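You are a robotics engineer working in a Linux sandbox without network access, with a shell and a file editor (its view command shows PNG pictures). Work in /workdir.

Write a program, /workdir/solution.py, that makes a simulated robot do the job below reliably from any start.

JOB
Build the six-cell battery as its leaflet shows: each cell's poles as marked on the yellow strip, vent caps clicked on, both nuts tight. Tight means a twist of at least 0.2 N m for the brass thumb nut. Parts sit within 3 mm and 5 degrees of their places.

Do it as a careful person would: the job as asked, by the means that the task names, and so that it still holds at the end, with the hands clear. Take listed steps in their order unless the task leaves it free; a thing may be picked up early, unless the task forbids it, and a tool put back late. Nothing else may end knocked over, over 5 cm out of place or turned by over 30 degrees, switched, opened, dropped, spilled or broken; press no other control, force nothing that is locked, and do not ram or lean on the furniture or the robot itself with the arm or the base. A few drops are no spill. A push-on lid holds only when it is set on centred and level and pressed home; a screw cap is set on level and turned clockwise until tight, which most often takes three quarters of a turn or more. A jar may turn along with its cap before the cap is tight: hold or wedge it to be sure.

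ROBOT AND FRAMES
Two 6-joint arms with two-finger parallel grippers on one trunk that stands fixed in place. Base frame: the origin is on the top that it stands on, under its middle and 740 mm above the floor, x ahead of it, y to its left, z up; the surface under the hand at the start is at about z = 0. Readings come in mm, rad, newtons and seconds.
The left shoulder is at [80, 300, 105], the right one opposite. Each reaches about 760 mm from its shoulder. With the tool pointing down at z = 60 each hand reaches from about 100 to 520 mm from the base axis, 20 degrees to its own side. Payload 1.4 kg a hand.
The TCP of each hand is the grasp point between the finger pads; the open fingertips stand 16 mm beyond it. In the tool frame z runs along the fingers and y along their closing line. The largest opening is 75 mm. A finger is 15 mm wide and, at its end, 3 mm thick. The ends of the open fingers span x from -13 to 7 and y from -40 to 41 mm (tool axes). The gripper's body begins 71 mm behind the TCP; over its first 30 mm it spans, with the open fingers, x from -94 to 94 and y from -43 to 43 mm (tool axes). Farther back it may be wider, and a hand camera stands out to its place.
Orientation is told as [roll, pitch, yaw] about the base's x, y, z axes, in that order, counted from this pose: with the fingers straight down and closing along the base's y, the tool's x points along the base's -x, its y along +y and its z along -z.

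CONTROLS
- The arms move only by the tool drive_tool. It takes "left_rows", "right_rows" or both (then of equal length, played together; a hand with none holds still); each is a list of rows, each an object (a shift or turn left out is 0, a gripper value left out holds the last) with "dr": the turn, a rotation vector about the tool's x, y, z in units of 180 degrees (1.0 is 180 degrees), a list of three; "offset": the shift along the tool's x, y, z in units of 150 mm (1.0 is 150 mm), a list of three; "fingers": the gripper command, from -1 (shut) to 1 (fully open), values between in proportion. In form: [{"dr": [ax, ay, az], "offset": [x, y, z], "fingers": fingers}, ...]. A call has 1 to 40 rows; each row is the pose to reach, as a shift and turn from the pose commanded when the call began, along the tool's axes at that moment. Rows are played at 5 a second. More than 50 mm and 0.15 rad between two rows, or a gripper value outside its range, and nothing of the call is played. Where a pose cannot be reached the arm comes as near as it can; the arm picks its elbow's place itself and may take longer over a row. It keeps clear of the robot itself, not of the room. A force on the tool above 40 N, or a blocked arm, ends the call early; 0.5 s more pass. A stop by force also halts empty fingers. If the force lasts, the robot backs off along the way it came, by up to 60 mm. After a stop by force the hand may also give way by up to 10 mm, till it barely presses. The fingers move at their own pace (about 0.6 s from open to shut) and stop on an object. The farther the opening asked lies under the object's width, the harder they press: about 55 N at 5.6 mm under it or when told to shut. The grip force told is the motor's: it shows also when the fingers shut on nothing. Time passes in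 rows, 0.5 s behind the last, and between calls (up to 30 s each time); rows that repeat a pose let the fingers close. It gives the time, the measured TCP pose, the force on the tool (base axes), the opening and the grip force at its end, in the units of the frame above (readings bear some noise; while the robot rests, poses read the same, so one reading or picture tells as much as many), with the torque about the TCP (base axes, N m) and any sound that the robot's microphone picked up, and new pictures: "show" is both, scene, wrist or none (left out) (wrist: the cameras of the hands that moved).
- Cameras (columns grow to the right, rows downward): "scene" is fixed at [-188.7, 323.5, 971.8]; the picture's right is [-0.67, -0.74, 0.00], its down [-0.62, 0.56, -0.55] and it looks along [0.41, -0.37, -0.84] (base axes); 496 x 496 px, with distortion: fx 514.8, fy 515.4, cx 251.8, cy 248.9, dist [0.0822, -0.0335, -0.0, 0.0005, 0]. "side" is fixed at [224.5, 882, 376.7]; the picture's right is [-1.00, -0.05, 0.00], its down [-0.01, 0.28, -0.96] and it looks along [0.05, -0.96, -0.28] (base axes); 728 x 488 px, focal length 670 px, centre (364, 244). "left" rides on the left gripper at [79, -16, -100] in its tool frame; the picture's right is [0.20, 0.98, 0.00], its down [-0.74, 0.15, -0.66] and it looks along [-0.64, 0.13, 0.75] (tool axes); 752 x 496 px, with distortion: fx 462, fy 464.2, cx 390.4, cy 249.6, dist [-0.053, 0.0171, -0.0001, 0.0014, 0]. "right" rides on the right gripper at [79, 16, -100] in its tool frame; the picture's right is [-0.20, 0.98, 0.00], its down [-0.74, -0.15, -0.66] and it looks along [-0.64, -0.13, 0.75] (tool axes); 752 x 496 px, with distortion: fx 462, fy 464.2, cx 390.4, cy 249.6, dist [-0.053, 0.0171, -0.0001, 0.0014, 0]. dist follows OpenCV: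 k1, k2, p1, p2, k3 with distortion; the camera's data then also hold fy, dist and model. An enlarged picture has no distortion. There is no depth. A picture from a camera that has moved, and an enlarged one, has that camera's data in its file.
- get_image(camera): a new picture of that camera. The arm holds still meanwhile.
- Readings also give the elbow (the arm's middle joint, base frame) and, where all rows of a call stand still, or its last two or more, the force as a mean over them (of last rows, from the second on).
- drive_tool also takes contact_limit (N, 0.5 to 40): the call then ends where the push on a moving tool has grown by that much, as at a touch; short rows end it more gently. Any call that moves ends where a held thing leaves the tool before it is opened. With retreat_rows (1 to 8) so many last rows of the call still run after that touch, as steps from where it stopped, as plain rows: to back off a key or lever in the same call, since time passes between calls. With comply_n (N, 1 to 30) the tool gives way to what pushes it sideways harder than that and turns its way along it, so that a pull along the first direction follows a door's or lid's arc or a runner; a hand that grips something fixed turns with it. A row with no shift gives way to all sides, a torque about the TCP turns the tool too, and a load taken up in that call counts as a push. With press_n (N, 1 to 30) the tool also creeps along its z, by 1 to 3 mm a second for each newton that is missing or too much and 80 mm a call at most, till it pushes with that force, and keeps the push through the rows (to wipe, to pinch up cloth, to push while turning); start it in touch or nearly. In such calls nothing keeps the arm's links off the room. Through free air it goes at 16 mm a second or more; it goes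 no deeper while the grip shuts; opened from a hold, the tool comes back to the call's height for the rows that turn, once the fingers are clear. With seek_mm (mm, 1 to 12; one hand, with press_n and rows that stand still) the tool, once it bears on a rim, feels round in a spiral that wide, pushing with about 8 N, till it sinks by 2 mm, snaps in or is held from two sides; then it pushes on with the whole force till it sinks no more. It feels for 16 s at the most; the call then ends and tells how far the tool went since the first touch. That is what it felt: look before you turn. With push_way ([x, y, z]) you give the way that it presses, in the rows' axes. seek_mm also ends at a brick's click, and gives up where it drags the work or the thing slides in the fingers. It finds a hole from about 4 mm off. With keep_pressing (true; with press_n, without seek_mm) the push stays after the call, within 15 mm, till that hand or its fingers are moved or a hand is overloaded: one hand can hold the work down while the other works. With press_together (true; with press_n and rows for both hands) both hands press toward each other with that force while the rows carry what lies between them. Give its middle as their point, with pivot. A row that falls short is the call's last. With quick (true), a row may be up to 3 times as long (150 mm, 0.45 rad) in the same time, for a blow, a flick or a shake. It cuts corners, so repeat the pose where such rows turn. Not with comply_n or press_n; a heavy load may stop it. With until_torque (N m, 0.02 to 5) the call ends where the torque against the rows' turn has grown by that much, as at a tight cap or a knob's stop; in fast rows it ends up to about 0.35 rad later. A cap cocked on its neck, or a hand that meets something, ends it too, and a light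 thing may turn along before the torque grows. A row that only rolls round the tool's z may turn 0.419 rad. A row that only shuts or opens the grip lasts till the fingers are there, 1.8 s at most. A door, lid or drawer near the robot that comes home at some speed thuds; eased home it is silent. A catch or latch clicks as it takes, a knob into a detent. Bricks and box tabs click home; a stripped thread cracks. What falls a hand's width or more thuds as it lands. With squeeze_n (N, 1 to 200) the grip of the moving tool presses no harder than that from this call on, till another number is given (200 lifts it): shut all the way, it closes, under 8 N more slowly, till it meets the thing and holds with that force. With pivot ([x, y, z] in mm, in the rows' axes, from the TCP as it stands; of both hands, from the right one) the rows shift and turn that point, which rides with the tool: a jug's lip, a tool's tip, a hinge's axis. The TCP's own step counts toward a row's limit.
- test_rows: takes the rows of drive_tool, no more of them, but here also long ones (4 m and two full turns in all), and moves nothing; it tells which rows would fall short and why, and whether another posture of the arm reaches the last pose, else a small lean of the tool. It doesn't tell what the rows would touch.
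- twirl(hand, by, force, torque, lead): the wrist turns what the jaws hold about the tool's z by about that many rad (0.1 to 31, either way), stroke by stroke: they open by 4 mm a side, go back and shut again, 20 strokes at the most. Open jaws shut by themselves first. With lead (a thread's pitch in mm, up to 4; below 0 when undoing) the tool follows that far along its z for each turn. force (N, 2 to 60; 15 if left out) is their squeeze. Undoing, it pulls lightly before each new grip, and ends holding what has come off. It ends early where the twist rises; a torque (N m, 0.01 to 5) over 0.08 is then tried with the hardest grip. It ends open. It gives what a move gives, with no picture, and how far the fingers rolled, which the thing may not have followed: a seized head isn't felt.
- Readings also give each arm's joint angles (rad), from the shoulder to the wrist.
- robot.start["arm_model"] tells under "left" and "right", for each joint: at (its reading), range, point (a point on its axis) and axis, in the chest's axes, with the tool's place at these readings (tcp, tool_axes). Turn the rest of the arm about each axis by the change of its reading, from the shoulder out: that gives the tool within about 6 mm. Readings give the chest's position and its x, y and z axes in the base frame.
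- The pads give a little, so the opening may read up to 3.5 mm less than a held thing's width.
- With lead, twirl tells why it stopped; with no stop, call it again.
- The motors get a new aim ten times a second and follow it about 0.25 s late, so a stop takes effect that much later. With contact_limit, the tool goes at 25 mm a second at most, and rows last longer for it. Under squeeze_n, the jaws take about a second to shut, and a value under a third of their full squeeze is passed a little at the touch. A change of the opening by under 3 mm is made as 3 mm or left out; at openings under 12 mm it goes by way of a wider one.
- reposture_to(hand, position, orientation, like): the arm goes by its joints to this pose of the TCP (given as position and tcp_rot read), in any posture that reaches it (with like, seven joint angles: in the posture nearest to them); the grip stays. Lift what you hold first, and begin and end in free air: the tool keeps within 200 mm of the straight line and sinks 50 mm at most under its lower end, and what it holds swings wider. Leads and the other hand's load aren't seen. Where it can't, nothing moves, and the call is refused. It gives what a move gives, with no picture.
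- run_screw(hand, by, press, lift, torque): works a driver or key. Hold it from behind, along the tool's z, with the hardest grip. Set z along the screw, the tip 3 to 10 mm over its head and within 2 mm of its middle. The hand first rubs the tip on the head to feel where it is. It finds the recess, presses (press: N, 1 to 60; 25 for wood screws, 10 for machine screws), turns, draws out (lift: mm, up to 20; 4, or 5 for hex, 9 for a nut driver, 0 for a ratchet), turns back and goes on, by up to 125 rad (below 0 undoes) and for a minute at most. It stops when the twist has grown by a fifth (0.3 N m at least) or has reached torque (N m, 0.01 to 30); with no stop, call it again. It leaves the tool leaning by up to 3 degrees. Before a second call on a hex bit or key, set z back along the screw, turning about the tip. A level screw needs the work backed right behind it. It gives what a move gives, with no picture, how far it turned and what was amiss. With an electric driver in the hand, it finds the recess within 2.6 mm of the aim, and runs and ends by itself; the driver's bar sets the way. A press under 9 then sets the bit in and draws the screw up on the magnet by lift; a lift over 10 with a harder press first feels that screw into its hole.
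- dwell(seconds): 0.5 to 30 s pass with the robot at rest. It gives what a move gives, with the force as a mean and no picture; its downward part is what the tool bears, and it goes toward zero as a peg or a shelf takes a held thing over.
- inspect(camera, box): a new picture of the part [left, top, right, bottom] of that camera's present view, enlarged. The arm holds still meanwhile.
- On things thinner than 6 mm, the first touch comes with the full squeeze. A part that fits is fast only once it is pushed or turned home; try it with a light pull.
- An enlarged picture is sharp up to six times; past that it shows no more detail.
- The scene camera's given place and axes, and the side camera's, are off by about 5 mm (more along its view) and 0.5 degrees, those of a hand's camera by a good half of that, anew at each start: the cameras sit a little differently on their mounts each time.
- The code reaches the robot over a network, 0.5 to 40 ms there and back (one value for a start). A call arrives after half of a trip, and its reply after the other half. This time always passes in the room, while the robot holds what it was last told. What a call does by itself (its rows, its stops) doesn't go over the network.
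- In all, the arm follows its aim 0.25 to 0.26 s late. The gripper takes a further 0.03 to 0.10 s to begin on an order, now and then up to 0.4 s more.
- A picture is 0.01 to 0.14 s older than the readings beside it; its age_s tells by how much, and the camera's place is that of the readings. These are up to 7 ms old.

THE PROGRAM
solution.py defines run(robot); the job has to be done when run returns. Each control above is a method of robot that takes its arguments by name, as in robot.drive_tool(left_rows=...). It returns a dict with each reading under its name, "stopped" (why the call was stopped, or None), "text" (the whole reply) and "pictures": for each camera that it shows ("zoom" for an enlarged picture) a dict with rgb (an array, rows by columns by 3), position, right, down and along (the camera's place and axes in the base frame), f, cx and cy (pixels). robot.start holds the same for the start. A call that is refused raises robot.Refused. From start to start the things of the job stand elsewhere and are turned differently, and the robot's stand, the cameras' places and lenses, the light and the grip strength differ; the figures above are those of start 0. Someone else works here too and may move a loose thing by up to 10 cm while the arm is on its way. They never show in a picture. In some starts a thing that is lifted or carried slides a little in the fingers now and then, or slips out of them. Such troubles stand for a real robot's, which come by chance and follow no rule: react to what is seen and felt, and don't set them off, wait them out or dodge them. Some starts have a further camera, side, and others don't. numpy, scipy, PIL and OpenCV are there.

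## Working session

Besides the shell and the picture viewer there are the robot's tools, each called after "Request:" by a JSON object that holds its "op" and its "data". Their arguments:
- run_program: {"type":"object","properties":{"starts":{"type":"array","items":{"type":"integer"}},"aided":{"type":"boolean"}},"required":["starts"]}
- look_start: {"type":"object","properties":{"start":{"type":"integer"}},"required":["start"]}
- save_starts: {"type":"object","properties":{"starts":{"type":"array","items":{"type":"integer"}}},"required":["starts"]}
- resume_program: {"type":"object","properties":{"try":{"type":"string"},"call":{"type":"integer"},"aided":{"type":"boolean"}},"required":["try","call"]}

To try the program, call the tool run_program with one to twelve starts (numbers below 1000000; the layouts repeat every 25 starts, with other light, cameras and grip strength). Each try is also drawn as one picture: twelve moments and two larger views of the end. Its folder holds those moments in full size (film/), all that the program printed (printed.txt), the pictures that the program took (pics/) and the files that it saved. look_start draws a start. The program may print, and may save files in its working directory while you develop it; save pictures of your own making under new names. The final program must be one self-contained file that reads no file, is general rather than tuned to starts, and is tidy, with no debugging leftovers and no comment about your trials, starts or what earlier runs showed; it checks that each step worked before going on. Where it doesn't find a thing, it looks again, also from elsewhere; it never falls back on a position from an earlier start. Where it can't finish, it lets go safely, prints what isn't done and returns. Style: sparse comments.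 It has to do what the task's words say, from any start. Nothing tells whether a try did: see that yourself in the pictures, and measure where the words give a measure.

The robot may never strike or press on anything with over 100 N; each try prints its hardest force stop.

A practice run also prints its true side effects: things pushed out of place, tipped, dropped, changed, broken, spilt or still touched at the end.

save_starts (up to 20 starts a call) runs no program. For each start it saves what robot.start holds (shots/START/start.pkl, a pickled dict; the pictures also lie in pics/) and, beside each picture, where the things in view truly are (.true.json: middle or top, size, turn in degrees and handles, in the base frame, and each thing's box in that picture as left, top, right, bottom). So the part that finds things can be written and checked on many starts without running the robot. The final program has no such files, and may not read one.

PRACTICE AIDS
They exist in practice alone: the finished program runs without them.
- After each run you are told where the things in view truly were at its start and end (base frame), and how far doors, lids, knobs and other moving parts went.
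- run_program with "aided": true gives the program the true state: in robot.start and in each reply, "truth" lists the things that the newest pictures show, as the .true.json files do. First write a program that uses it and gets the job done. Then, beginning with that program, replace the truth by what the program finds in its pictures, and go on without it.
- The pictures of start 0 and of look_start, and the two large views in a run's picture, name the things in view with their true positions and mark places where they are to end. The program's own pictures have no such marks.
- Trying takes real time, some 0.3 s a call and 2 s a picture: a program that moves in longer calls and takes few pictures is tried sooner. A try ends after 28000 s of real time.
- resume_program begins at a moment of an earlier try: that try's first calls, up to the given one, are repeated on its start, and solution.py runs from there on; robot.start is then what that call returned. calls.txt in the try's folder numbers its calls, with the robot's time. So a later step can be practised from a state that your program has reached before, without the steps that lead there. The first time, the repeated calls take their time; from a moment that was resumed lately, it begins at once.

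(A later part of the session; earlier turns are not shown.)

```bash
cd /workdir && cat src/85_plan.py
```

```text
# ---------------------------------------------------------------- ways to hold a part

class Grips:
    """The tool's poses in a part's frame: by closing line (degrees, width, height) and by lean about that line.

    The height is the fingertips' on a part that stands, and the pad's on one that has fallen."""
    # By kind: turns that leave the part alike, the rise that frees the fingers, and the height to lift it by.
    SIZES = dict(cell=(1, 38, 120), cap=(12, 13, 60), link=(2, 17, 65), cover=(2, 20, 70), nut=(12, 12, 60))

    def __init__(self, kind, lines, tilts=(-45, -30, -15, 0, 10, 20, 28, 34, 39, 43), pad=(0.5, 0, 10), fallen=False, slants=(0,)):
        (turns, self.clear, self.top), self.kind, self.pad, found = self.SIZES[kind], kind, np.array(pad), []
        self.turns = np.array([flat(0, 0, 2 * np.pi * k / turns) for k in range(turns)])
        hand = np.vstack([hand_balls(1), hand_balls(-1)])
        for (yaw, width, height), tilt, slant in itertools.product(lines, tilts, slants):
            T = pose(R=spin(2, yaw * DEG) @ spin(0, slant * DEG) @ spin(1, -tilt * DEG) @ DOWN) @ pose(-self.pad)
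            T[2, 3] += height - (0 if fallen else move(T, FINGER_LINE)[:, 2].min())
            if (box_gaps(move(T, hand[:, :3]), SHAPES[kind].hull) > hand[:, 3] + 3).all():
                found.append((T, width + abs(slant) / 8, 0.0 if fallen else 0.7 * ((tilt - 5) / 30) ** 2, tilt))
        self.poses, self.widths, self.costs, self.tilts = map(np.array, zip(*found))


CELL_LINES, ALL_ROUND = [(0, 52), (90, 32), (180, 52), (270, 32)], np.arange(-180, 180, 7.5)
GRIPS = dict(cell=Grips('cell', [(*line, 68) for line in CELL_LINES], range(-45, 61, 15), (-2, 0, 2)),
             cap=Grips('cap', [(0, 16, 3.5)]),
             link=Grips('link', [(0, 14, 7), (90, 24, 7)]),
             cover=Grips('cover', [(0, 15, 21)], range(-50, 41, 10)),
             nut=Grips('nut', [(0, 25.6, 5)]))
# For tight corners: the closing line slants, and the part squares itself between the fingers.
ASKEW = dict(cell=Grips('cell', [(*line, 68) for line in CELL_LINES], range(-45, 61, 15), (-2, 0, 2), slants=(-18, -9, 9, 18)),
             cap=Grips('cap', [(0, 16, 5)], slants=(-24, -12, 12, 24)),
             link=Grips('link', [(0, 14, 7), (90, 24, 9)], slants=(-24, -12, 12, 24)),
             cover=Grips('cover', [(0, 15, 23)], range(-50, 41, 10), slants=(-16, -8, 8, 16)),
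             nut=Grips('nut', [(0, 25.6, 6.5)], slants=(-18, -9, 9, 18)))
RIGHTING = dict(cell=Grips('cell', [(*line, z) for line in CELL_LINES for z in (76, 48, 20)], range(-120, 121, 15), (0, 0, 7), True),
                cap=Grips('cap', [(0, 16, 8)], ALL_ROUND, (0.5, 0, 12.5), True),
                link=Grips('link', [(0, 14, 14), (90, 24, 15), (90, 58, 2)], ALL_ROUND, (0.5, 0, 12.5), True),
                cover=Grips('cover', [(0, 15, 32)], range(-60, 61, 15), fallen=True),
                nut=Grips('nut', [(0, 25.6, 9.5)], ALL_ROUND, (0.5, 0, 12.5), True))


COVER_SEAT = FLOOR + COLLAR + LINK_TOP
NUT_SEAT, THREAD_START, THREAD_PITCH, NUT_OPENING = COVER_SEAT + PLATE, 5.5, 1.0, 42.0
# The height over its place at which a part first meets what takes it. A nut's place is where the thread begins.
ENTRY = dict(cell=RIM - FLOOR, cap=NOZZLE - LID, link=POST_TOP - COLLAR, cover=STUD_TOP - COVER_SEAT,
             nut=STUD_TOP - NUT_SEAT - THREAD_START)


class Place:
    def __init__(self, kind, name, holder, T, pockets=()):
        self.kind, self.name, self.holder, self.T, self.pockets = kind, name, holder, T, pockets
        self.entry, self.part, self.tight, self.rest = ENTRY[kind] * (holder is not None), None, False, T

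    def base(self):
        return self.holder.part if isinstance(self.holder, Place) else self.holder

    def where(self):
        T = self.T if self.holder is None else self.base().where() @ self.T
        if self.pockets:
            a, b = (move(p.part.where(), (0, self.T[1, 3] * p.T[1, 1], COLLAR)) for p in self.pockets)
            T = pose((a + b) / 2, square(np.c_[unit(b - a), np.cross(T[:3, 2], unit(b - a)), T[:3, 2]]))
        return T

class Planner:
    TWISTS = np.array([flat(0, 0, a * DEG) for a in range(360, -361, -5)])
    # Tilts from which a part that is let go rights itself.
    TILTS = dict(cell=(0, 10), cap=(0, 10, 20), nut=(0, 10, 18), link=(0, 10, 22), cover=(0,))

    def __init__(self, rig):
        self.arms, self.world, self.space = rig.arms, rig.world, rig.space
        self.spare, self.askew, self.barred = 8.0, False, []

    def rises(self, kind, entry):
        exact = max(entry, GRIPS[kind].clear) + 4
        return np.r_[0, exact / 2, exact, np.linspace(exact, GRIPS[kind].top, 4)[1:]]

    def rate(self, arm, grips, Ts, entry=0.0, skip=None, wanted=True):
        """Costs of holding a part and lifting it, by its pose and by grip. A part in the hand has only the grip that it is in."""
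        kind, shape, rises, held = grips.kind, SHAPES[grips.kind], self.rises(grips.kind, entry), skip and skip is arm.held
        poses, widths = (inv(skip.T)[None], np.array([arm.width])) if held else (grips.poses, grips.widths)
        costs, spare, least = np.full((len(Ts), len(poses)), np.inf), *((8, -3.5) if held else (self.spare, self.spare / 2 - 4))
        tools = Ts[:, None] @ poses
        room, slant = arm.solve(tools)[1], abs(tools[..., 2, 1])
        rolled = 13 * DEG * (kind == 'cover' and entry > 0)
        s, g = np.nonzero((room > (0.036 if held else 0.06) - rolled) & (slant < 0.72) & (tools[..., 2, 2] < -0.2) & wanted)
        if len(s):
            Q, leans = arm.column(Ts[s], poses[g], rises)
            ok = (leans[:, 2] <= rolled) & (leans.max(1) < (24 if kind == 'cell' else 50) * DEG) & (abs(np.diff(Q, axis=1)).max((1, 2)) < 0.8)
            s, g, Q, leans = s[ok], g[ok], Q[ok], leans[ok]
        if len(s):
            bulk = shape.bulk - 7 * np.sign(np.round(shape.bulk - shape.middle)) * (grips is RIGHTING[kind])
            load = carry(np.linalg.inv(poses[g]), bulk)[:, None]
            load = np.where((rises > entry + 3)[:, None, None], load, -arm.chain.TIP * 0.8).reshape(Q.size // 6, -1, 3)
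            gaps = self.space.gaps(arm, Q.reshape(-1, 6), np.repeat(widths[g] + spare, len(rises)), load, skip)
            gaps = gaps.reshape(len(s), len(rises), -1).min(1)
            cost = (3 * np.exp(-gaps / 5) + 4 * np.maximum(1 - gaps, 0)).sum(1) + 6 * slant[s, g]
            cost += 6 * np.exp(-arm.chain.room(Q[:, 2]) / 0.06) + 3 * np.exp(-np.maximum(room[s, g], 0) / 0.1)
            cost += (leans.max(1) / (15 if kind == 'cell' else 50) + leans[:, 2] / 3) / DEG
            end_low = abs((arm.where(Q[:, 2]) @ np.linalg.inv(poses[g]))[:, 2, 0]) * shape.hi[0] * (rolled > 0)
            costs[s, g] = np.where((gaps.min(1) > least) & (end_low < 3), cost + end_low, np.inf)
        if kind == 'nut' and entry:
            costs += sum(np.minimum(np.roll(costs, k, 0), 12) / (1 + k) for k in (1, 2, 3)) / 2
        return costs

    def grips(self, part):
        return (RIGHTING if part.fallen() else ASKEW if self.askew else GRIPS)[part.kind]

    def at_part(self, arm, part):
        """After failures with a part the costs are stirred, so that other grips get their turn."""
        grips = self.grips(part)
        costs = self.rate(arm, grips, part.where() @ grips.turns, self.sunk(part), part) + grips.costs
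        return costs + part.failures * np.random.default_rng([part.failures, arm.side + 1]).uniform(1, 3, costs.shape[1])

    def sunk(self, part):
        """How deep a loose part may sit on or in another one."""
        return ENTRY[part.kind] * (part.where()[2, 3] > 5 and not part.fallen())

    def at_place(self, arm, place, part=None):
        grips = GRIPS[place.kind]
        return self.rate(arm, grips, place.where() @ grips.turns, place.entry, part)

    def sweep(self, arm, T, grasp, nut):
        """Joint angles for turning a nut clockwise from +360 to -360 degrees, and which of them the arm can take."""
        Q, room = arm.solve(T @ self.TWISTS @ grasp)
        free = room > 0.05
        if free.any():
            free[free] = self.space.gaps(arm, Q[free], NUT_OPENING, skip=nut).min(1) > 1
        free[1:] &= ~free[:-1] | (abs(np.diff(Q, axis=0)).max(1) < 0.3)
        return Q, free

    def stroke(self, nut, T):
        """The arm, and the tool's poses about a nut at T, for the longest turn that can be made in one grip."""
        grips, ways = GRIPS['nut'], []
        for arm in self.arms:
            for grasp, cost in zip(grips.poses, grips.costs):
                free = self.sweep(arm, T, grasp, nut)[1]
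                for a, b in np.nonzero(np.diff(np.r_[0, free, 0]))[0].reshape(-1, 2):
                    starts = [i for i in range(a, min(b - 5, a + 6)) if self.open_above(arm, T @ self.TWISTS[i], grasp, nut)]
                    if starts:
                        poses = self.TWISTS[starts[0]:min(b, starts[0] + 34)] @ grasp
                        ways.append((len(poses) - 3 * cost + (abs(arm.q - arm.rest).max() > 0.1), arm, poses))
        if not ways:
            raise Trouble('no way to turn a nut')
        return max(ways, key=lambda way: way[0])[1:]

    def open_above(self, arm, T, grasp, nut):
        Q, leans = arm.column(T[None], grasp[None], np.array([0, 12, 24, 45.0]))
        return leans[0, 2] == 0 and np.isfinite(leans).all() and self.space.gaps(arm, Q[0], NUT_OPENING, skip=nut).min() > 1

    def spots(self, part, count):
        """Free points of the table for setting a part down, the handiest first."""
        floor, radius = self.world.floor, norm(part.shape.hi[:2])
        bare = cv2.distanceTransform(np.uint8((floor.votes > 0) | (floor.near(part, 25) & (part.holder is None))), cv2.DIST_L2, 5) * floor.STEP
        P = floor.grid[(bare > min(radius, 35) + 10) & (floor.grid[..., 0] > 110) & floor.inside(100)]
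        free = np.min([box_gaps(move(inv(t.where()), P + 3 * Z), t.shape.hull) for t in self.world.shown() if t is not part], 0)
        reach = np.max([norm(P - arm.chain.base) for arm in self.arms], 0)
        cost = np.where(free > min(radius, 30) + 18, reach / 60 + 40 / np.maximum(free - min(radius, 30), 1) + (free < 60), np.inf)
        found = []
        for p in self.barred:
            cost += 10 * (norm(P - p) < 70)
        while len(found) < count and np.isfinite(cost).any():
            found.append(P[cost.argmin()])
            cost[norm(P - found[-1]) < 35 + 3 * len(found)] = np.inf
        return found

    def stands(self, part, p, upright, tilts=(0,)):
        """Ways to let a part go at p, upright or else lying: its poses, those that it then settles in, and their costs."""
        kind, rng = part.kind, np.random.default_rng([part.moves, part.failures, int(norm(p))])
        yaws = rng.uniform(0, np.pi) + np.arange(8) * np.pi / 4
        ways = [(part.shape.laid(axis, deg + tilt), part.shape.laid(axis, deg), abs(tilt) / 8)
                for deg in ([0] if upright else FALLEN[kind][1]) for tilt in tilts for axis in FALLEN[kind][0][:4 if deg or tilt else 1]]
        ways = [(flat(*p[:2], yaw) @ T, flat(*p[:2], yaw) @ rest, cost) for T, rest, cost in ways for yaw in yaws]
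        Ts, rests, costs = map(np.array, zip(*ways))
        P = carry(rests, part.shape.bulk).reshape(-1, 3)
        for thing in self.world.shown():
            if thing is not part and norm(thing.middle() - p) < thing.shape.size + 2 * part.shape.size + 15:
                costs[box_gaps(move(inv(thing.where()), P), thing.shape.hull).reshape(len(Ts), -1).min(1) < 15] = np.inf
        return Ts, rests, costs

    def there(self, arm, part, grips, Ts, costs, wanted=True):
        """Costs of setting a part down, by pose and by grip."""
        turns = grips.turns[:1]
        if part is arm.held and len(grips.turns) > 1:
            across = grips.turns[:, :3, :3] @ part.T[1, :3]
            turns = grips.turns if len(grips.turns) == 2 else grips.turns[abs(across[:, 1]) > 0.96]
        elif len(grips.turns) > 1:
            turns = grips.turns[::len(grips.turns) // 2]
        wanted = np.repeat(np.isfinite(costs), len(turns))[:, None] & wanted
        rated = self.rate(arm, grips, (Ts[:, None] @ turns).reshape(-1, 4, 4), 0.0, part, wanted)
        return rated.reshape(len(Ts), len(turns), -1).min(1) + costs[:, None]

    def ends(self, places):
        """What each grip costs at the best of these places. A steep one hides a cell's pocket from the hand's camera."""
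        costs = {arm: [self.at_place(arm, place).min(0) + 5 * (GRIPS[place.kind].tilts > 45) for place in places] for arm in self.arms}
        return {arm: np.min(costs[arm] or [0], 0) for arm in self.arms}

    def afterward(self, part, T, ends):
        """What it costs to go on with a part that has been set down at T."""
        grips, costs = (RIGHTING if lean(T) > 0.1 else GRIPS)[part.kind], [np.inf]
        held = {arm: arm.held for arm in self.arms}
        for arm in self.arms:
            arm.held = None
            if lean(T) > 0.1:
                first = self.rate(arm, grips, T @ grips.turns, skip=part).min(0)
                Ts, _, extra = self.stands(part, move(T, part.shape.middle), True, self.TILTS[part.kind])
                costs.append((first + self.there(arm, part, grips, Ts, extra, np.isfinite(first))).min() + 10)
            elif np.isfinite(ends[arm]).any():
                costs.append((self.rate(arm, grips, T @ grips.turns, skip=part).min(0) + grips.costs + ends[arm]).min())
            arm.held = held[arm]
        return min(costs)

    def relay(self, arm, part, first, ends, limit=np.inf):
        """The best spot for setting a part down and taking it anew: the whole cost, the spot, and each grip's cost there."""
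        best, grips, odd = (limit, None, None), self.grips(part), part.fallen() or part is arm.held
        for upright in (True, False)[:1 + odd]:
            tilts = (0,) if not odd else self.TILTS[part.kind] if upright else (0, 10)
            for p in self.spots(part, 12 if odd else 8):
                Ts, rests, costs = self.stands(part, p, upright, tilts)
                there = self.there(arm, part, grips, Ts, costs, np.isfinite(first))
                sums = (first + there).min(1) + 4 + 3 * part.moves
                for i in np.argsort(sums)[:4 if upright else 2]:
                    if sums[i] + (1 if upright else 14) < best[0]:
                        spot = Place(part.kind, 'a free spot', None, Ts[i])
                        spot.rest = rests[i]
                        cost = sums[i] + min(self.afterward(part, rests[i], ends), 60 + 9 * lean(rests[i]) if odd else np.inf)
                        best = min(best, (cost, spot, there[i]), key=lambda way: way[0])
            if best[0] < 45:
                break
        return best

    def choose(self, parts, places):
        """The next move: its cost, an arm, a part, the places it may go to, and what each grip costs from there on."""
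        idle, ends = {arm: 0.7 * (abs(arm.q - arm.rest).max() < 0.1) for arm in self.arms}, self.ends(places * (not self.askew))
        picks = {(arm, part): self.at_part(arm, part).min(0) + idle[arm] for arm in self.arms for part in parts}
        keys = sorted((key for key in picks if np.isfinite(picks[key]).any()), key=lambda key: picks[key].min())
        standing, fallen = ([key for key in keys if key[1].fallen() == down] for down in (False, True))
        ways = [((picks[arm, part] + ends[arm]).min(), arm, part, places, ends[arm]) for arm, part in standing]
        best = min(ways, key=lambda way: way[0], default=(np.inf,) * 5)
        for arm, part in fallen[:3] + standing[:2]:
            urgent = 20 * part.fallen()
            if best[0] + urgent > 9:
                cost, spot, there = self.relay(arm, part, picks[arm, part], ends, best[0] + urgent)
                best = (cost - urgent, arm, part, [spot], there) if spot else best
        return best
```

```bash
cd /workdir && sed -n 1,260p src/90_job.py
```

```text
# ---------------------------------------------------------------- the job

def allow(mm, up, tilt, yaw):
    return np.array([mm, mm, up, tilt * DEG, tilt * DEG, yaw * DEG])


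class Job:
    # How near a part must be over its place before it goes down.
    AIM = dict(cell=allow(1.2, 2.5, 1.5, 2), cap=allow(0.6, 1.5, 2.5, 30), link=allow(0.8, 1.5, 2.5, 2),
               cover=allow(0.8, 2, 1, 0.35), nut=allow(0.5, 1.5, 2, 30))

    # Where else to aim if it doesn't go in: mm along and across the line of sight, and degrees. For the rest, and for the cover.
    TRIES = ([(0, 0, 0), (1.5, 0, 0), (-1.5, 0, 0), (0, 1.2, 0), (0, -1.2, 0), (3, 0, 0), (-3, 0, 0)],
             [(0, 0, 0), (0, 0, 0), (0, 0, 0.7), (0, 0, -0.7), (2, 0, 0), (-2, 0, 0), (0, 2, 0), (0, -2, 0)])

    # Twists (N m) as read, with the joints' friction: from where a nut bears, and where it is well tight.
    SNUG, TIGHT = 0.18, 0.5

    def __init__(self, robot):
        self.rig = Rig(robot)
        self.world, self.space, self.belief = self.rig.world, self.rig.space, self.rig.belief
        self.planner, self.steps, self.rounds = Planner(self.rig), [], []
        self.part, self.shaken, self.doubt, self.whole = None, False, False, set()

    def lay_out(self):
        """The leaflet's steps. The carrier's frame has the strip at -y and pocket 1 at -x."""
        rig, world = self.rig, self.world
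        if not rig.explore(lambda: world.all('carrier')):
            raise Trouble('the carrier is not to be found')
        carrier = world.all('carrier')[0]
        for _ in range(3):
            side = int(world.strip < 0)
            if abs(world.strip) > 5 and (abs(world.marks[side]) > 2).sum() >= 3:
                break
            out = carrier.where()[:3, 1] * (2 * side - 1)
            marks = move(carrier.where(), np.outer(np.arange(6) - 2.5, PITCH * X) + 25 * Z) + 32 * out
            rig.view_from_above(rig.arms, marks, np.ones(6), out)
        if not world.strip:
            raise Trouble('the yellow strip was not seen')
        side = int(world.strip < 0)
        red_first = (world.marks[side] * (-1) ** np.arange(6)).sum() * (1 - 2 * side) >= 0
        carrier.become(carrier.guess() @ flat(0, 0, np.pi * side))
        pockets = [Place('cell', f'cell {i + 1}', carrier, flat((i - 2.5) * PITCH, 0, np.pi * ((i % 2 == 0) != red_first), FLOOR)) for i in range(6)]
        caps = [Place('cap', f'vent cap {i + 1}', pocket, pose(LID * Z)) for i, pocket in enumerate(pockets)]
        links = [Place('link', f'link {i + 1}-{i + 2}', carrier, flat((i - 2) * PITCH, POST * (-1) ** i, 0, FLOOR + COLLAR), pockets[i:i + 2])
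                 for i in range(5)]
        cover = Place('cover', 'the cover', carrier, pose(COVER_SEAT * Z))
        nuts = [Place('nut', f'thumb nut {i + 1}', carrier, pose((x, 0, NUT_SEAT + THREAD_START))) for i, x in enumerate((-STUD, STUD))]
        self.steps = [pockets[::2], pockets[1::2], caps, links[::2], links[1::2], [cover], nuts]
        # One nut run home alone would tip the cover, so the other is brought down to it first.
        self.rounds = [(nuts[0], 0.6), (nuts[1], None), (nuts[0], None), (nuts[1], None)]

    def line(self, arm, T, grasp, rises):
        Q, leans = arm.column(T[None], grasp[None], np.asarray(rises, float))
        if np.isinf(leans).any():
            raise Trouble(f'out of the {arm.name} arm\'s reach')
        return Q[0]

    def rise(self, arm, T, height, speed=0.6):
        """Straight up from here, or leaning about T where reach runs out."""
        Q, leans = arm.column(T[None], (inv(T) @ arm.where())[None], np.linspace(0, height, 12)[1:])
        if np.isfinite(leans[0, 0]):
            self.rig.glide(arm, Q[np.isfinite(leans)], speed)

    def sight(self, arm, T, grasp, height, point):
        """Takes the hand over T, set back as far as its camera needs to have the point in view."""
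        back = unit((T @ grasp)[:3, 0] * (1, 1, 0))
        ways = np.array([(k, h) for h in (1, 0.8, 0.6) for k in (0, 25, 50, 80, 120)])
        Q, leans = arm.column(np.array([pose(k * back + h * height * Z) @ T for k, h in ways]), grasp, np.zeros(1))
        Q, leans = Q[:, 0], leans[:, 0]
        eyes = arm.where(Q) @ arm.mount.T
        P = ((point - eyes[:, :3, 3])[:, None] @ eyes[:, :3, :3])[:, 0]
        gaps = self.space.gaps(arm, Q, max(arm.opening, arm.width * bool(arm.held)), arm.held and move(arm.held.T, arm.held.shape.bulk))
        cost = 30 * np.maximum(-0.3 - P[:, 1] / P[:, 2], 0) + ways @ (0.01, -3) + 30 * np.exp(-gaps.min(1) / 4) + leans
        cost[leans > (22 * DEG if arm.held and arm.held.kind == 'cell' else 1)] += 50
        self.rig.travel(arm, Q[cost.argmin()])

    def take(self, arm, part, later):
        rig, grips, kind = self.rig, self.planner.grips(part), part.kind
        rises, choice = self.planner.rises(kind, self.planner.sunk(part)), None
        for attempt in range(5):
            costs = self.planner.at_part(arm, part) + later
            if choice is not None and costs[choice] < costs.min() + 2 and part.fit and norm(part.where()[:3, 3] - T[:3, 3]) < 15:
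                break
            choice = np.unravel_index(costs.argmin(), costs.shape)
            if np.isinf(costs[choice]):
                raise Trouble(f'no way to take the {kind} as it now lies')
            turned, grasp, width = grips.turns[choice[0]], grips.poses[choice[1]], grips.widths[choice[1]]
            T = part.where() @ turned
            arm.opening = min(width + 22, 75)
            self.sight(arm, T, grasp, rises[2] + 45 - 15 * (attempt % 2), move(T, part.shape.key))
            rig.look(arm, part)
            if part.lost or self.planner.grips(part) is not grips:
                raise Trouble(f'the {kind} does not lie as it did')
        else:
            raise Trouble(f'the {kind} was not seen well')
        Q = self.line(arm, part.where() @ turned, grasp, rises)
        spares = np.array([22, 16, 11, self.planner.spare])
        gaps = np.array([self.space.gaps(arm, Q, width + spare, skip=part)[:, 2:].min() for spare in spares])
        spare = spares[np.argmax(np.minimum(gaps, spares / 2) + 0.01 * spares)]
        arm.opening, room = min(width + spare, 75), np.clip(min(gaps[spares == spare][0], spare / 2) / 3, 1, 2.5)
        rig.travel(arm, Q[2], 0.6)
        if part not in rig.look(arm, part, most=4, seek=False):
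            raise Trouble(f'the {kind} is not under the hand')
        T = part.where() @ turned
        rig.settle(arm, pose(rises[2] * Z) @ T @ grasp, grips.pad, allow(room, 5, 4, 4), 5)
        rig.glide(arm, self.line(arm, T, grasp, rises[1::-1]), 0.3)
        if not rig.settle(arm, T @ grasp, grips.pad, allow(1.8, 1.3, 3, 3 if kind != 'cover' else 1.5) * (1, 1, 1, 1, 1, 9 if len(grips.turns) > 2 and not part.fallen() else 1), 6):
            if norm(move(arm.where(), grips.pad) - move(T @ grasp, grips.pad)) > 4:
                raise Trouble(f'the fingers did not get round the {kind}')
        rig.shut(arm)
        if not width - 4.5 - 3 * self.planner.askew < arm.width < width + 2.5:
            raise Trouble(f'the fingers missed the {kind}')
        self.hold(arm, part)
        self.rise(arm, arm.held.where(), grips.top)
        rig.look(arm, part, most=3)

    def hold(self, arm, part):
        """The part now rides with the hand, squared and centred between the fingers."""
        floor = self.world.floor
        floor.votes[floor.near(part, 15) & (not self.planner.sunk(part))] = 2
        part.pass_to(arm)
        arm.held, arm.gripped = part, arm.width
        self.unsettle(part, *(2, 8) if self.planner.askew else (1, 2))
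        pinch = part.shape.key[2] * Z
        across = part.T[1, :3]
        axes = [Z] if len(GRIPS[part.kind].turns) > 2 else [Z, np.eye(3)[abs(across[:2]).argmin()]]
        rows = [np.r_[across, np.cross(pinch, across)]] + [np.r_[0, 0, 0, np.cross(axis, across)] for axis in axes]
        misses = np.r_[-move(part.T, pinch)[1], -(axes @ across)]
        self.belief.measure(Guess(None, rows @ part.A), misses, [0.3, 0.01, 0.01][:len(rows)])

    def unsettle(self, part, mm, deg):
        A = adjoint(pose(part.shape.key[2] * Z))
        part.loosen(A @ spread(mm, deg) @ A.T)

    def offset(self, part, seat):
        """How far a part is from its seat: sideways and upward (mm), tilt and turn (degrees)."""
        T = inv(seat) @ part.where()
        count = len(GRIPS[part.kind].turns)
        return norm(T[:2, 3]), T[2, 3], lean(T) / DEG, abs(wrap(yaw_of(T) * count)) / count / DEG * (count < 3)

    def watch(self, arm, part, place):
        """Looks at a part and at what it goes onto."""
        near = [p.part for p in place.pockets] + [place.base()] * (place.base() is not None)
        good = self.rig.look(arm, part, *near, most=3 + len(near), seek=False)
        if part.kind == 'nut' and place.holder and part is arm.held:
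            self.rig.overlook(move(place.where(), [0 * Z]), part, place.base(), detail=2.6, seek=False)
        placed = lambda: any(t.kind == 'carrier' or isinstance(t.holder, Thing) for t in good)
        if place.holder and (part.kind == 'cover' or not placed()):
            carrier = self.steps[0][0].holder
            good += self.rig.overlook(move(carrier.where(), carrier.shape.bulk), part, carrier, detail=1.3, seek=False)
            if carrier.lost or not (placed() or part.kind == 'cover'):
                raise Trouble(f'the place of {place.name} is not where it was')
        return part in good

    def put(self, arm, places):
        rig, part = self.rig, arm.held
        kind, grips = part.kind, GRIPS[part.kind]
        costs = {place: self.planner.at_place(arm, place, part)[:, 0] for place in places}
        place = min(costs, key=lambda p: costs[p].min())
        if np.isinf(costs[place].min()):
            return self.set_down(arm)
        turned, rises = grips.turns[costs[place].argmin()], self.planner.rises(kind, place.entry)
        seat = lambda: place.where() @ turned
        line = lambda heights: self.line(arm, seat(), inv(part.T), heights)
        self.unsettle(part, 0.3, 0.7)
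        aside = 70 * seat()[:3, 1] * np.sign(seat()[:3, 1] @ (arm.chain.base - seat()[:3, 3])) * (kind == 'cover' and place.entry > 0)
        self.sight(arm, pose(aside) @ seat(), inv(part.T), rises[-1], move(seat(), place.entry * Z))
        rig.look(arm, part, place.base())
        rig.travel(arm, line(rises)[-1], then=line(np.linspace(rises[-1], place.entry + 8, 8)), speed=0.6)
        self.watch(arm, part, place)
        if place.holder is None:
            rig.glide(arm, line([3, -1]), 0.15, False)
            if self.offset(part, seat())[1] > 7:
                self.planner.barred.append(seat()[:3, 3])
                raise Trouble(f'something keeps the {kind} off the table')
        else:
            ahead = unit((part.where() - arm.camera().T)[:3, 3] * (1, 1, 0))
            for along, across, twist in self.TRIES[kind == 'cover']:
                shift = pose(along * ahead + across * np.cross(Z, ahead))
                if self.insert(arm, part, place, lambda: shift @ seat() @ flat(0, 0, twist * DEG)):
                    break
                rig.glide(arm, line(np.linspace(self.offset(part, seat())[1], place.entry + 6, 5)[1:]), 0.2)
                self.watch(arm, part, place)
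            else:
                raise Trouble(f'{place.name} does not go in')
            self.seated(part, place, seat())
        self.let_go(arm, place.base())
        self.check(arm, part, place, turned)

    def insert(self, arm, part, place, seat):
        rig, within, entry = self.rig, self.AIM[part.kind], place.entry
        height = lambda: self.offset(part, seat())[1]
        drop = np.eye(6)[1] / (norm(seat()[:2, 3] - arm.chain.base[:2]) - arm.chain.OUT)
        for attempt in range(4):
            hover = arm.where(self.line(arm, seat(), inv(part.T), [entry - 1])[0] - 4.5 * drop)
            if attempt and rig.settle(arm, hover, part.T[:3, 3], within, 0):
                break
            rig.settle(arm, hover, part.T[:3, 3], within)
            self.watch(arm, part, place)
            if self.offset(part, seat())[0] > 20:
                break
        if self.offset(part, seat())[0] > 5:
            raise Trouble(f'{place.name} cannot be brought over its place')
        rig.drive(arm, arm.commands(arm.q + np.linspace(0, height() - entry + 6, 7)[[1, 2, 3, 4, 5, 6, 6], None] * drop))
        for force in (4, 7):
            if height() > entry - 3.5:
                self.press(arm, part, force)
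        if part.kind == 'nut':
            return self.start_thread(arm, part, height)
        if height() > entry - 3:
            return False
        if part.kind == 'cap':
            return self.snap(arm, part, height)
        rig.glide(arm, self.line(arm, seat(), inv(part.T), np.linspace(height(), -1.5, 4)[1:]), 0.15, False)
        self.unsettle(part, 0.7, 1.5)
        place.base().loosen(place.base().resting(0.7, 0.3))
        self.watch(arm, part, place)
        _, up, tilt, _ = self.offset(part, seat())
        return up < 3.5 + 0.4 * tilt * (part.kind == 'cover') and tilt < (11 if part.kind == 'cover' else 7)

    def press(self, arm, part, force):
        self.rig.drive(arm, [arm.q + arm.sag(arm.q) + arm.strain(arm.q, -force * Z, part.T[:3, 3])] * 2)

    def snap(self, arm, part, height):
        for force in range(8, 33, 4):
            self.press(arm, part, force)
            snapped = 'snap' in self.rig.heard
            if snapped or height() < -5:
                break
        self.press(arm, part, 0)
        return snapped

    def twist(self, arm, Q, push, speed):
        Q = arm.paced(Q, speed)
        Q = np.vstack([Q, Q[-1]])
        self.rig.drive(arm, arm.commands(Q) + [arm.strain(q, -push * Z, GRIPS['nut'].pad) for q in Q])

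    def start_thread(self, arm, nut, height):
        """Turns the nut to and fro under a light push till it has dropped over the stud's tip."""
        for _ in range(2):
            T = pose(nut.where()[:3, 3])
            Q, free = (a[len(a) // 2:] for a in self.planner.sweep(arm, T, inv(T) @ arm.where(), nut))
            path = Q[:1 + np.argmin(np.r_[free[1:23], 0])]
            self.twist(arm, path, 3, 0.5)
            if height() < 5:
                break
            self.twist(arm, path[::-1], 3, 0.5)
            if height() >= 5:
                break
        return height() < 5

    def seated(self, part, place, seat):
        """A part that has gone home shows where it was in the hand, which betters the aim with the next one."""
        base = place.base().guess()
        off = (base @ (inv(base.T) @ seat)).inv() @ part.guess()
        self.belief.measure(Guess(None, off.A[:2]), -nudge_of(off.T)[:2], [0.6, 0.6])
```

```bash
cd /workdir && sed -n 261,500p src/90_job.py
```

```text
    def let_go(self, arm, holder):
        rig, part = self.rig, arm.held
        T = part.where()
        spares = np.array([14, 10, 7, 5])
        gaps = np.array([self.space.gaps(arm, arm.q, arm.gripped + spare + 1.5)[0, 4:].min() for spare in spares])
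        part.pass_to(holder)
        arm.held = None
        rig.release(arm, arm.gripped + 1.5 + spares[np.argmax(np.minimum(gaps, spares / 2))])
        self.rise(arm, T, GRIPS[part.kind].clear + 15, 0.3)

    def sits(self, part, place, play=1.0):
        seats = place.where() @ GRIPS[part.kind].turns[:2]
        side, up, tilt, turn = min((self.offset(part, seat) for seat in seats), key=lambda off: off[3])
        return side < 2 * play and abs(up) < (5 if part.kind == 'nut' else 1.6 * play) and max(tilt, turn) < 3.3 * play

    def check(self, arm, part, place, turned):
        """Makes sure that a part that was let go sits as it should, by a second look from elsewhere if need be."""
        rig, grips, seat = self.rig, GRIPS[part.kind], place.where() @ turned
        if place.holder is None:
            part.restart(place.rest, np.zeros((6, 6)))
            part.loosen(part.resting(3 + 20 * lean(inv(place.T) @ place.rest), 4))
            part.moves += 1
            self.rise(arm, seat, grips.top - grips.clear - 15)
            return rig.look(arm, part)
        home, doubt = inv(part.holder.where()) @ seat, spread((1.2, 1.2, 3.5 if part.kind == 'nut' else 1.2), 2)
        place.part = part
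        for look in range(5):
            part.restart(home, doubt * (1, 1, 1, 9, 9)[look])
            if look > 1:
                rig.view_from_above([arm], move(seat, part.shape.bulk), np.ones(len(part.shape.bulk)), wanted=[part])
            seen = bool(part.fit) if look > 1 else self.watch(arm, part, place)
            if not look:
                self.rise(arm, seat, grips.top - grips.clear - 15)
            if seen and self.sits(part, place, 1 + 0.1 * look):
                return
            if part.kind == 'cap' and look:
                return part.restart(home, doubt / 9)
            if seen and look > 2:
                break
        place.part = None
        if seen:
            part.pass_to(None)
        else:
            self.world.forget(part)
        raise Trouble(f'{place.name} does not sit right')

    def set_down(self, arm):
        places = [place for places in self.steps for place in places if place.kind == arm.held.kind and not place.part]
        spot = self.loosely(lambda: self.planner.relay(arm, arm.held, 0, self.planner.ends(places)))[1]
        if spot is None:
            raise Trouble(f'no spot to set the {arm.held.kind} down on')
        self.put(arm, [spot])

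    def loosely(self, plan):
        """A plan with the usual room for the fingers, or else with less, or else with the hand askew."""
        for self.planner.spare, self.planner.askew in ((8.0, False), (4.0, False), (6.0, True), (1.0, False), (1.0, True)):
            if np.isfinite((way := plan())[0]):
                break
        return way

    def torque(self, arm, nut):
        """The twist (N m) with which the nut resists a clockwise turn, the joints' friction included."""
        return arm.torque[2] + np.cross(arm.where()[:3, 3] - nut.where()[:3, 3], arm.force)[2] / 1000

    def wring(self, arm, nut, path, torque, near):
        """One stroke, in shorter steps near the seat and in the hardest grip once the nut bears. Returns its last twist."""
        at, end, firm = 0, len(path) - 1, torque > self.SNUG
        self.rig.shut(arm, 200 if firm else 25)
        if not 22 < arm.width < 27.5:
            raise Trouble('the fingers missed a nut')
        last = 0
        while at < end:
            degrees = np.clip((0.9 - last) / 0.2, 1, 4) if firm else 30 if near else 360
            to = min(at + degrees / 5, end)
            Q = between(np.linspace(at, to, 2 + int(to - at)), np.arange(end + 1), path)
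            if firm:
                self.rig.drive(arm, arm.commands(Q)[[-1, -1]])
            else:
                self.twist(arm, Q[1:], 1, 0.9)
            at, before, last = to, last, self.torque(arm, nut)
            torque = min((before + last) / 2, last) if firm else min(last, self.TIGHT)
            if torque > self.TIGHT:
                break
            if torque > self.SNUG and not firm and at < end:
                self.rig.shut(arm)
                firm = True
        self.rig.release(arm, NUT_OPENING)
        if torque <= self.TIGHT:
            self.rig.glide(arm, path[::-1])
        nut.T = nut.T @ pose(-THREAD_PITCH * at / 72 * Z)
        nut.loosen(spread((0, 0, 0.3), 0))
        return torque

    def screw(self, place, level=None):
        """Runs a nut down, stroke by stroke, to that height over the level cover; or else till it is tight."""
        rig, nut, cover = self.rig, place.part, self.steps[-2][0].part
        self.part, height = nut, lambda: nut.T[2, 3] - NUT_SEAT
        nut.restart(pose((place.T[0, 3], 0, nut.T[2, 3])), spread((0.2, 0.2, 1), 0.3))
        arm, poses = self.planner.stroke(nut, place.where() @ pose(-THREAD_START * Z))
        arm.opening = NUT_OPENING
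        self.sight(arm, nut.where(), poses[0], 60, nut.where()[:3, 3])
        rig.look(arm, nut, place.base())
        rig.travel(arm, self.line(arm, nut.where(), poses[0], [17])[0], 0.6)
        if not self.watch(arm, nut, place):
            raise Trouble(f'{place.name} is not under the hand')
        rig.glide(arm, self.line(arm, nut.where(), poses[0], [8, 0]), 0.3)
        torque = self.TIGHT * place.tight
        for _ in range(6 + 900 // len(poses)):
            cover.loosen(spread(0.15, 0.05))
            self.watch(arm, nut, place)
            if level is not None and height() < level + 2 * (torque > self.SNUG):
                break
            rig.settle(arm, nut.where() @ poses[0], GRIPS['nut'].pad, allow(2, 1.5, 3, 6), 3)
            torque = self.wring(arm, nut, arm.solve(nut.where() @ poses)[0], torque, height() < 1.5 or torque > self.SNUG)
            place.tight = torque > self.TIGHT
            if place.tight:
                break
        else:
            raise Trouble(f'{place.name} does not run down')
        self.rise(arm, nut.where(), 50, 0.4)

    def audit(self):
        """Opens again each place whose part has been knocked off it. Returns whether there was one."""
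        rig, carrier = self.rig, self.steps[0][0].holder
        places = [place for places in self.steps[3:] for place in places if place.part]
        places = [place for place in places if place.kind == places[-1].kind]
        if places:
            rig.overlook(move(carrier.where(), carrier.shape.bulk), *(place.part for place in places), detail=1.4, seek=False)
        for place in places:
            part = place.part
            part.misses = min(part.misses, 1)
            for _ in range(3):
                if part.misses in (1, 2):
                    part.loosen(spread(0.7, 1))
                    rig.view_from_above(rig.arms, move(part.where(), part.shape.bulk), np.ones(len(part.shape.bulk)), wanted=[part])
            if part.misses > 2:
                place.part, place.tight = None, False
                self.world.forget(part)
        self.doubt = False
        return not all(place.part for place in places)

    def advance(self):
        """Makes one move toward the first step that isn't done."""
        rig, world, carrier = self.rig, self.world, self.steps[0][0].holder
        places = next((left for places in self.steps if (left := [place for place in places if not place.part])), None)
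        if carrier.lost:
            rig.overlook(world.floor.grid[world.floor.near(carrier, 100)])
        for arm in rig.arms:
            if arm.held:
                due = places and places[0].kind == arm.held.kind and not carrier.lost
                return self.put(arm, places) if due and arm.held.failures % 3 < 2 else self.set_down(arm)
        if not carrier.lost and (self.doubt or places and places[0].kind == 'cover') and self.audit():
            return
        if not places:
            self.screw(*self.rounds[0])
            return self.rounds.pop(0)
        kind = places[0].kind
        if not rig.explore(lambda: world.loose(kind) and not carrier.lost):
            raise Trouble(f'no {"carrier" if carrier.lost else kind} is to be found')
        astray = [part for part in world.loose(kind) if self.planner.sunk(part) and part.failures < 3]
        cost, arm, part, targets, later = self.loosely(lambda: self.planner.choose(astray or world.loose(kind), places))
        if np.isinf(cost):
            for part in world.loose(kind):
                part.failures += 1
                rig.view_from_above(rig.arms, move(part.where(), part.shape.bulk), np.ones(len(part.shape.bulk)), wanted=[part])
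            rig.explore(lambda: kind not in world.missing(), 4)
            raise Trouble(f'no {kind} can be brought to its place')
        self.part, self.whole = part, set(FALLEN) - set(world.missing())
        self.take(arm, part, later)
        self.put(arm, targets)

    def recover(self):
        """Gets a working hand clear, and finds out how things stand."""
        rig, world, drop = self.rig, self.world, None
        for arm in rig.arms:
            if arm.held and arm.width < arm.gripped - 4:
                drop = arm.held.middle()
                world.forget(arm.held)
                arm.held = None
            if not arm.held and not arm.opening:
                rig.release(arm, max(arm.width + 12, 40 * (drop is not None)))
            if abs(arm.q - arm.rest).max() > 0.1:
                T = arm.held.where() if arm.held else arm.where()
                self.rise(arm, T, np.clip(170 - T[2, 3], 10, 70), 0.4)
                rig.look(arm, arm.held)
        if drop is not None:
            P = world.floor.grid[::2, ::2][norm(world.floor.grid[::2, ::2, :2] - drop[:2]) < 130] + 20 * Z
            for _ in range(2):
                rig.view_from_above(rig.arms, P, np.exp(-(norm(P[:, :2] - drop[:2]) / 90) ** 2))
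        rig.explore(lambda: not self.whole & set(world.missing()), 12)
        self.shaken, self.doubt, self.whole = False, True, self.whole - set(world.missing())

    def insist(self, step, patience):
        """Repeats a step till it goes through."""
        for left in range(patience, -1, -1):
            try:
                if self.shaken:
                    self.recover()
                return step()
            except Trouble as trouble:
                self.shaken = True
                if not left:
                    raise
                print('Trying again:', trouble)
                if self.part:
                    self.part.failures += 1

    def build(self):
        if not self.steps:
            self.insist(self.rig.survey, 3)
            self.insist(self.lay_out, 3)
        for _ in range(80):
            if self.rounds:
                self.insist(self.advance, 9)

    def clear(self, arm):
        if arm.held:
            self.set_down(arm)
        self.rig.travel(arm, PARK)

    def finish(self):
        """Sets down what is still held, takes the hands away, and tells what isn't done."""
        for arm in sorted(self.rig.arms, key=lambda arm: not arm.held):
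            try:
                self.insist(lambda: self.clear(arm), 3)
            except Trouble as trouble:
                print(f'The {arm.name} hand is not back at rest:', trouble)
        undone = [f'{place.name} is not in place' for places in self.steps for place in places if not place.part]
        undone += [f'{place.name} is not tight' for places in self.steps[-1:] for place in places if not place.tight]
        print('Not done: ' + ('; '.join(undone) or 'the whole job') if undone or not self.steps else 'The battery is built.')


def run(robot):
    job = Job(robot)
    try:
        job.build()
    except Trouble as trouble:
        print('Giving up:', trouble)
    job.finish()
```

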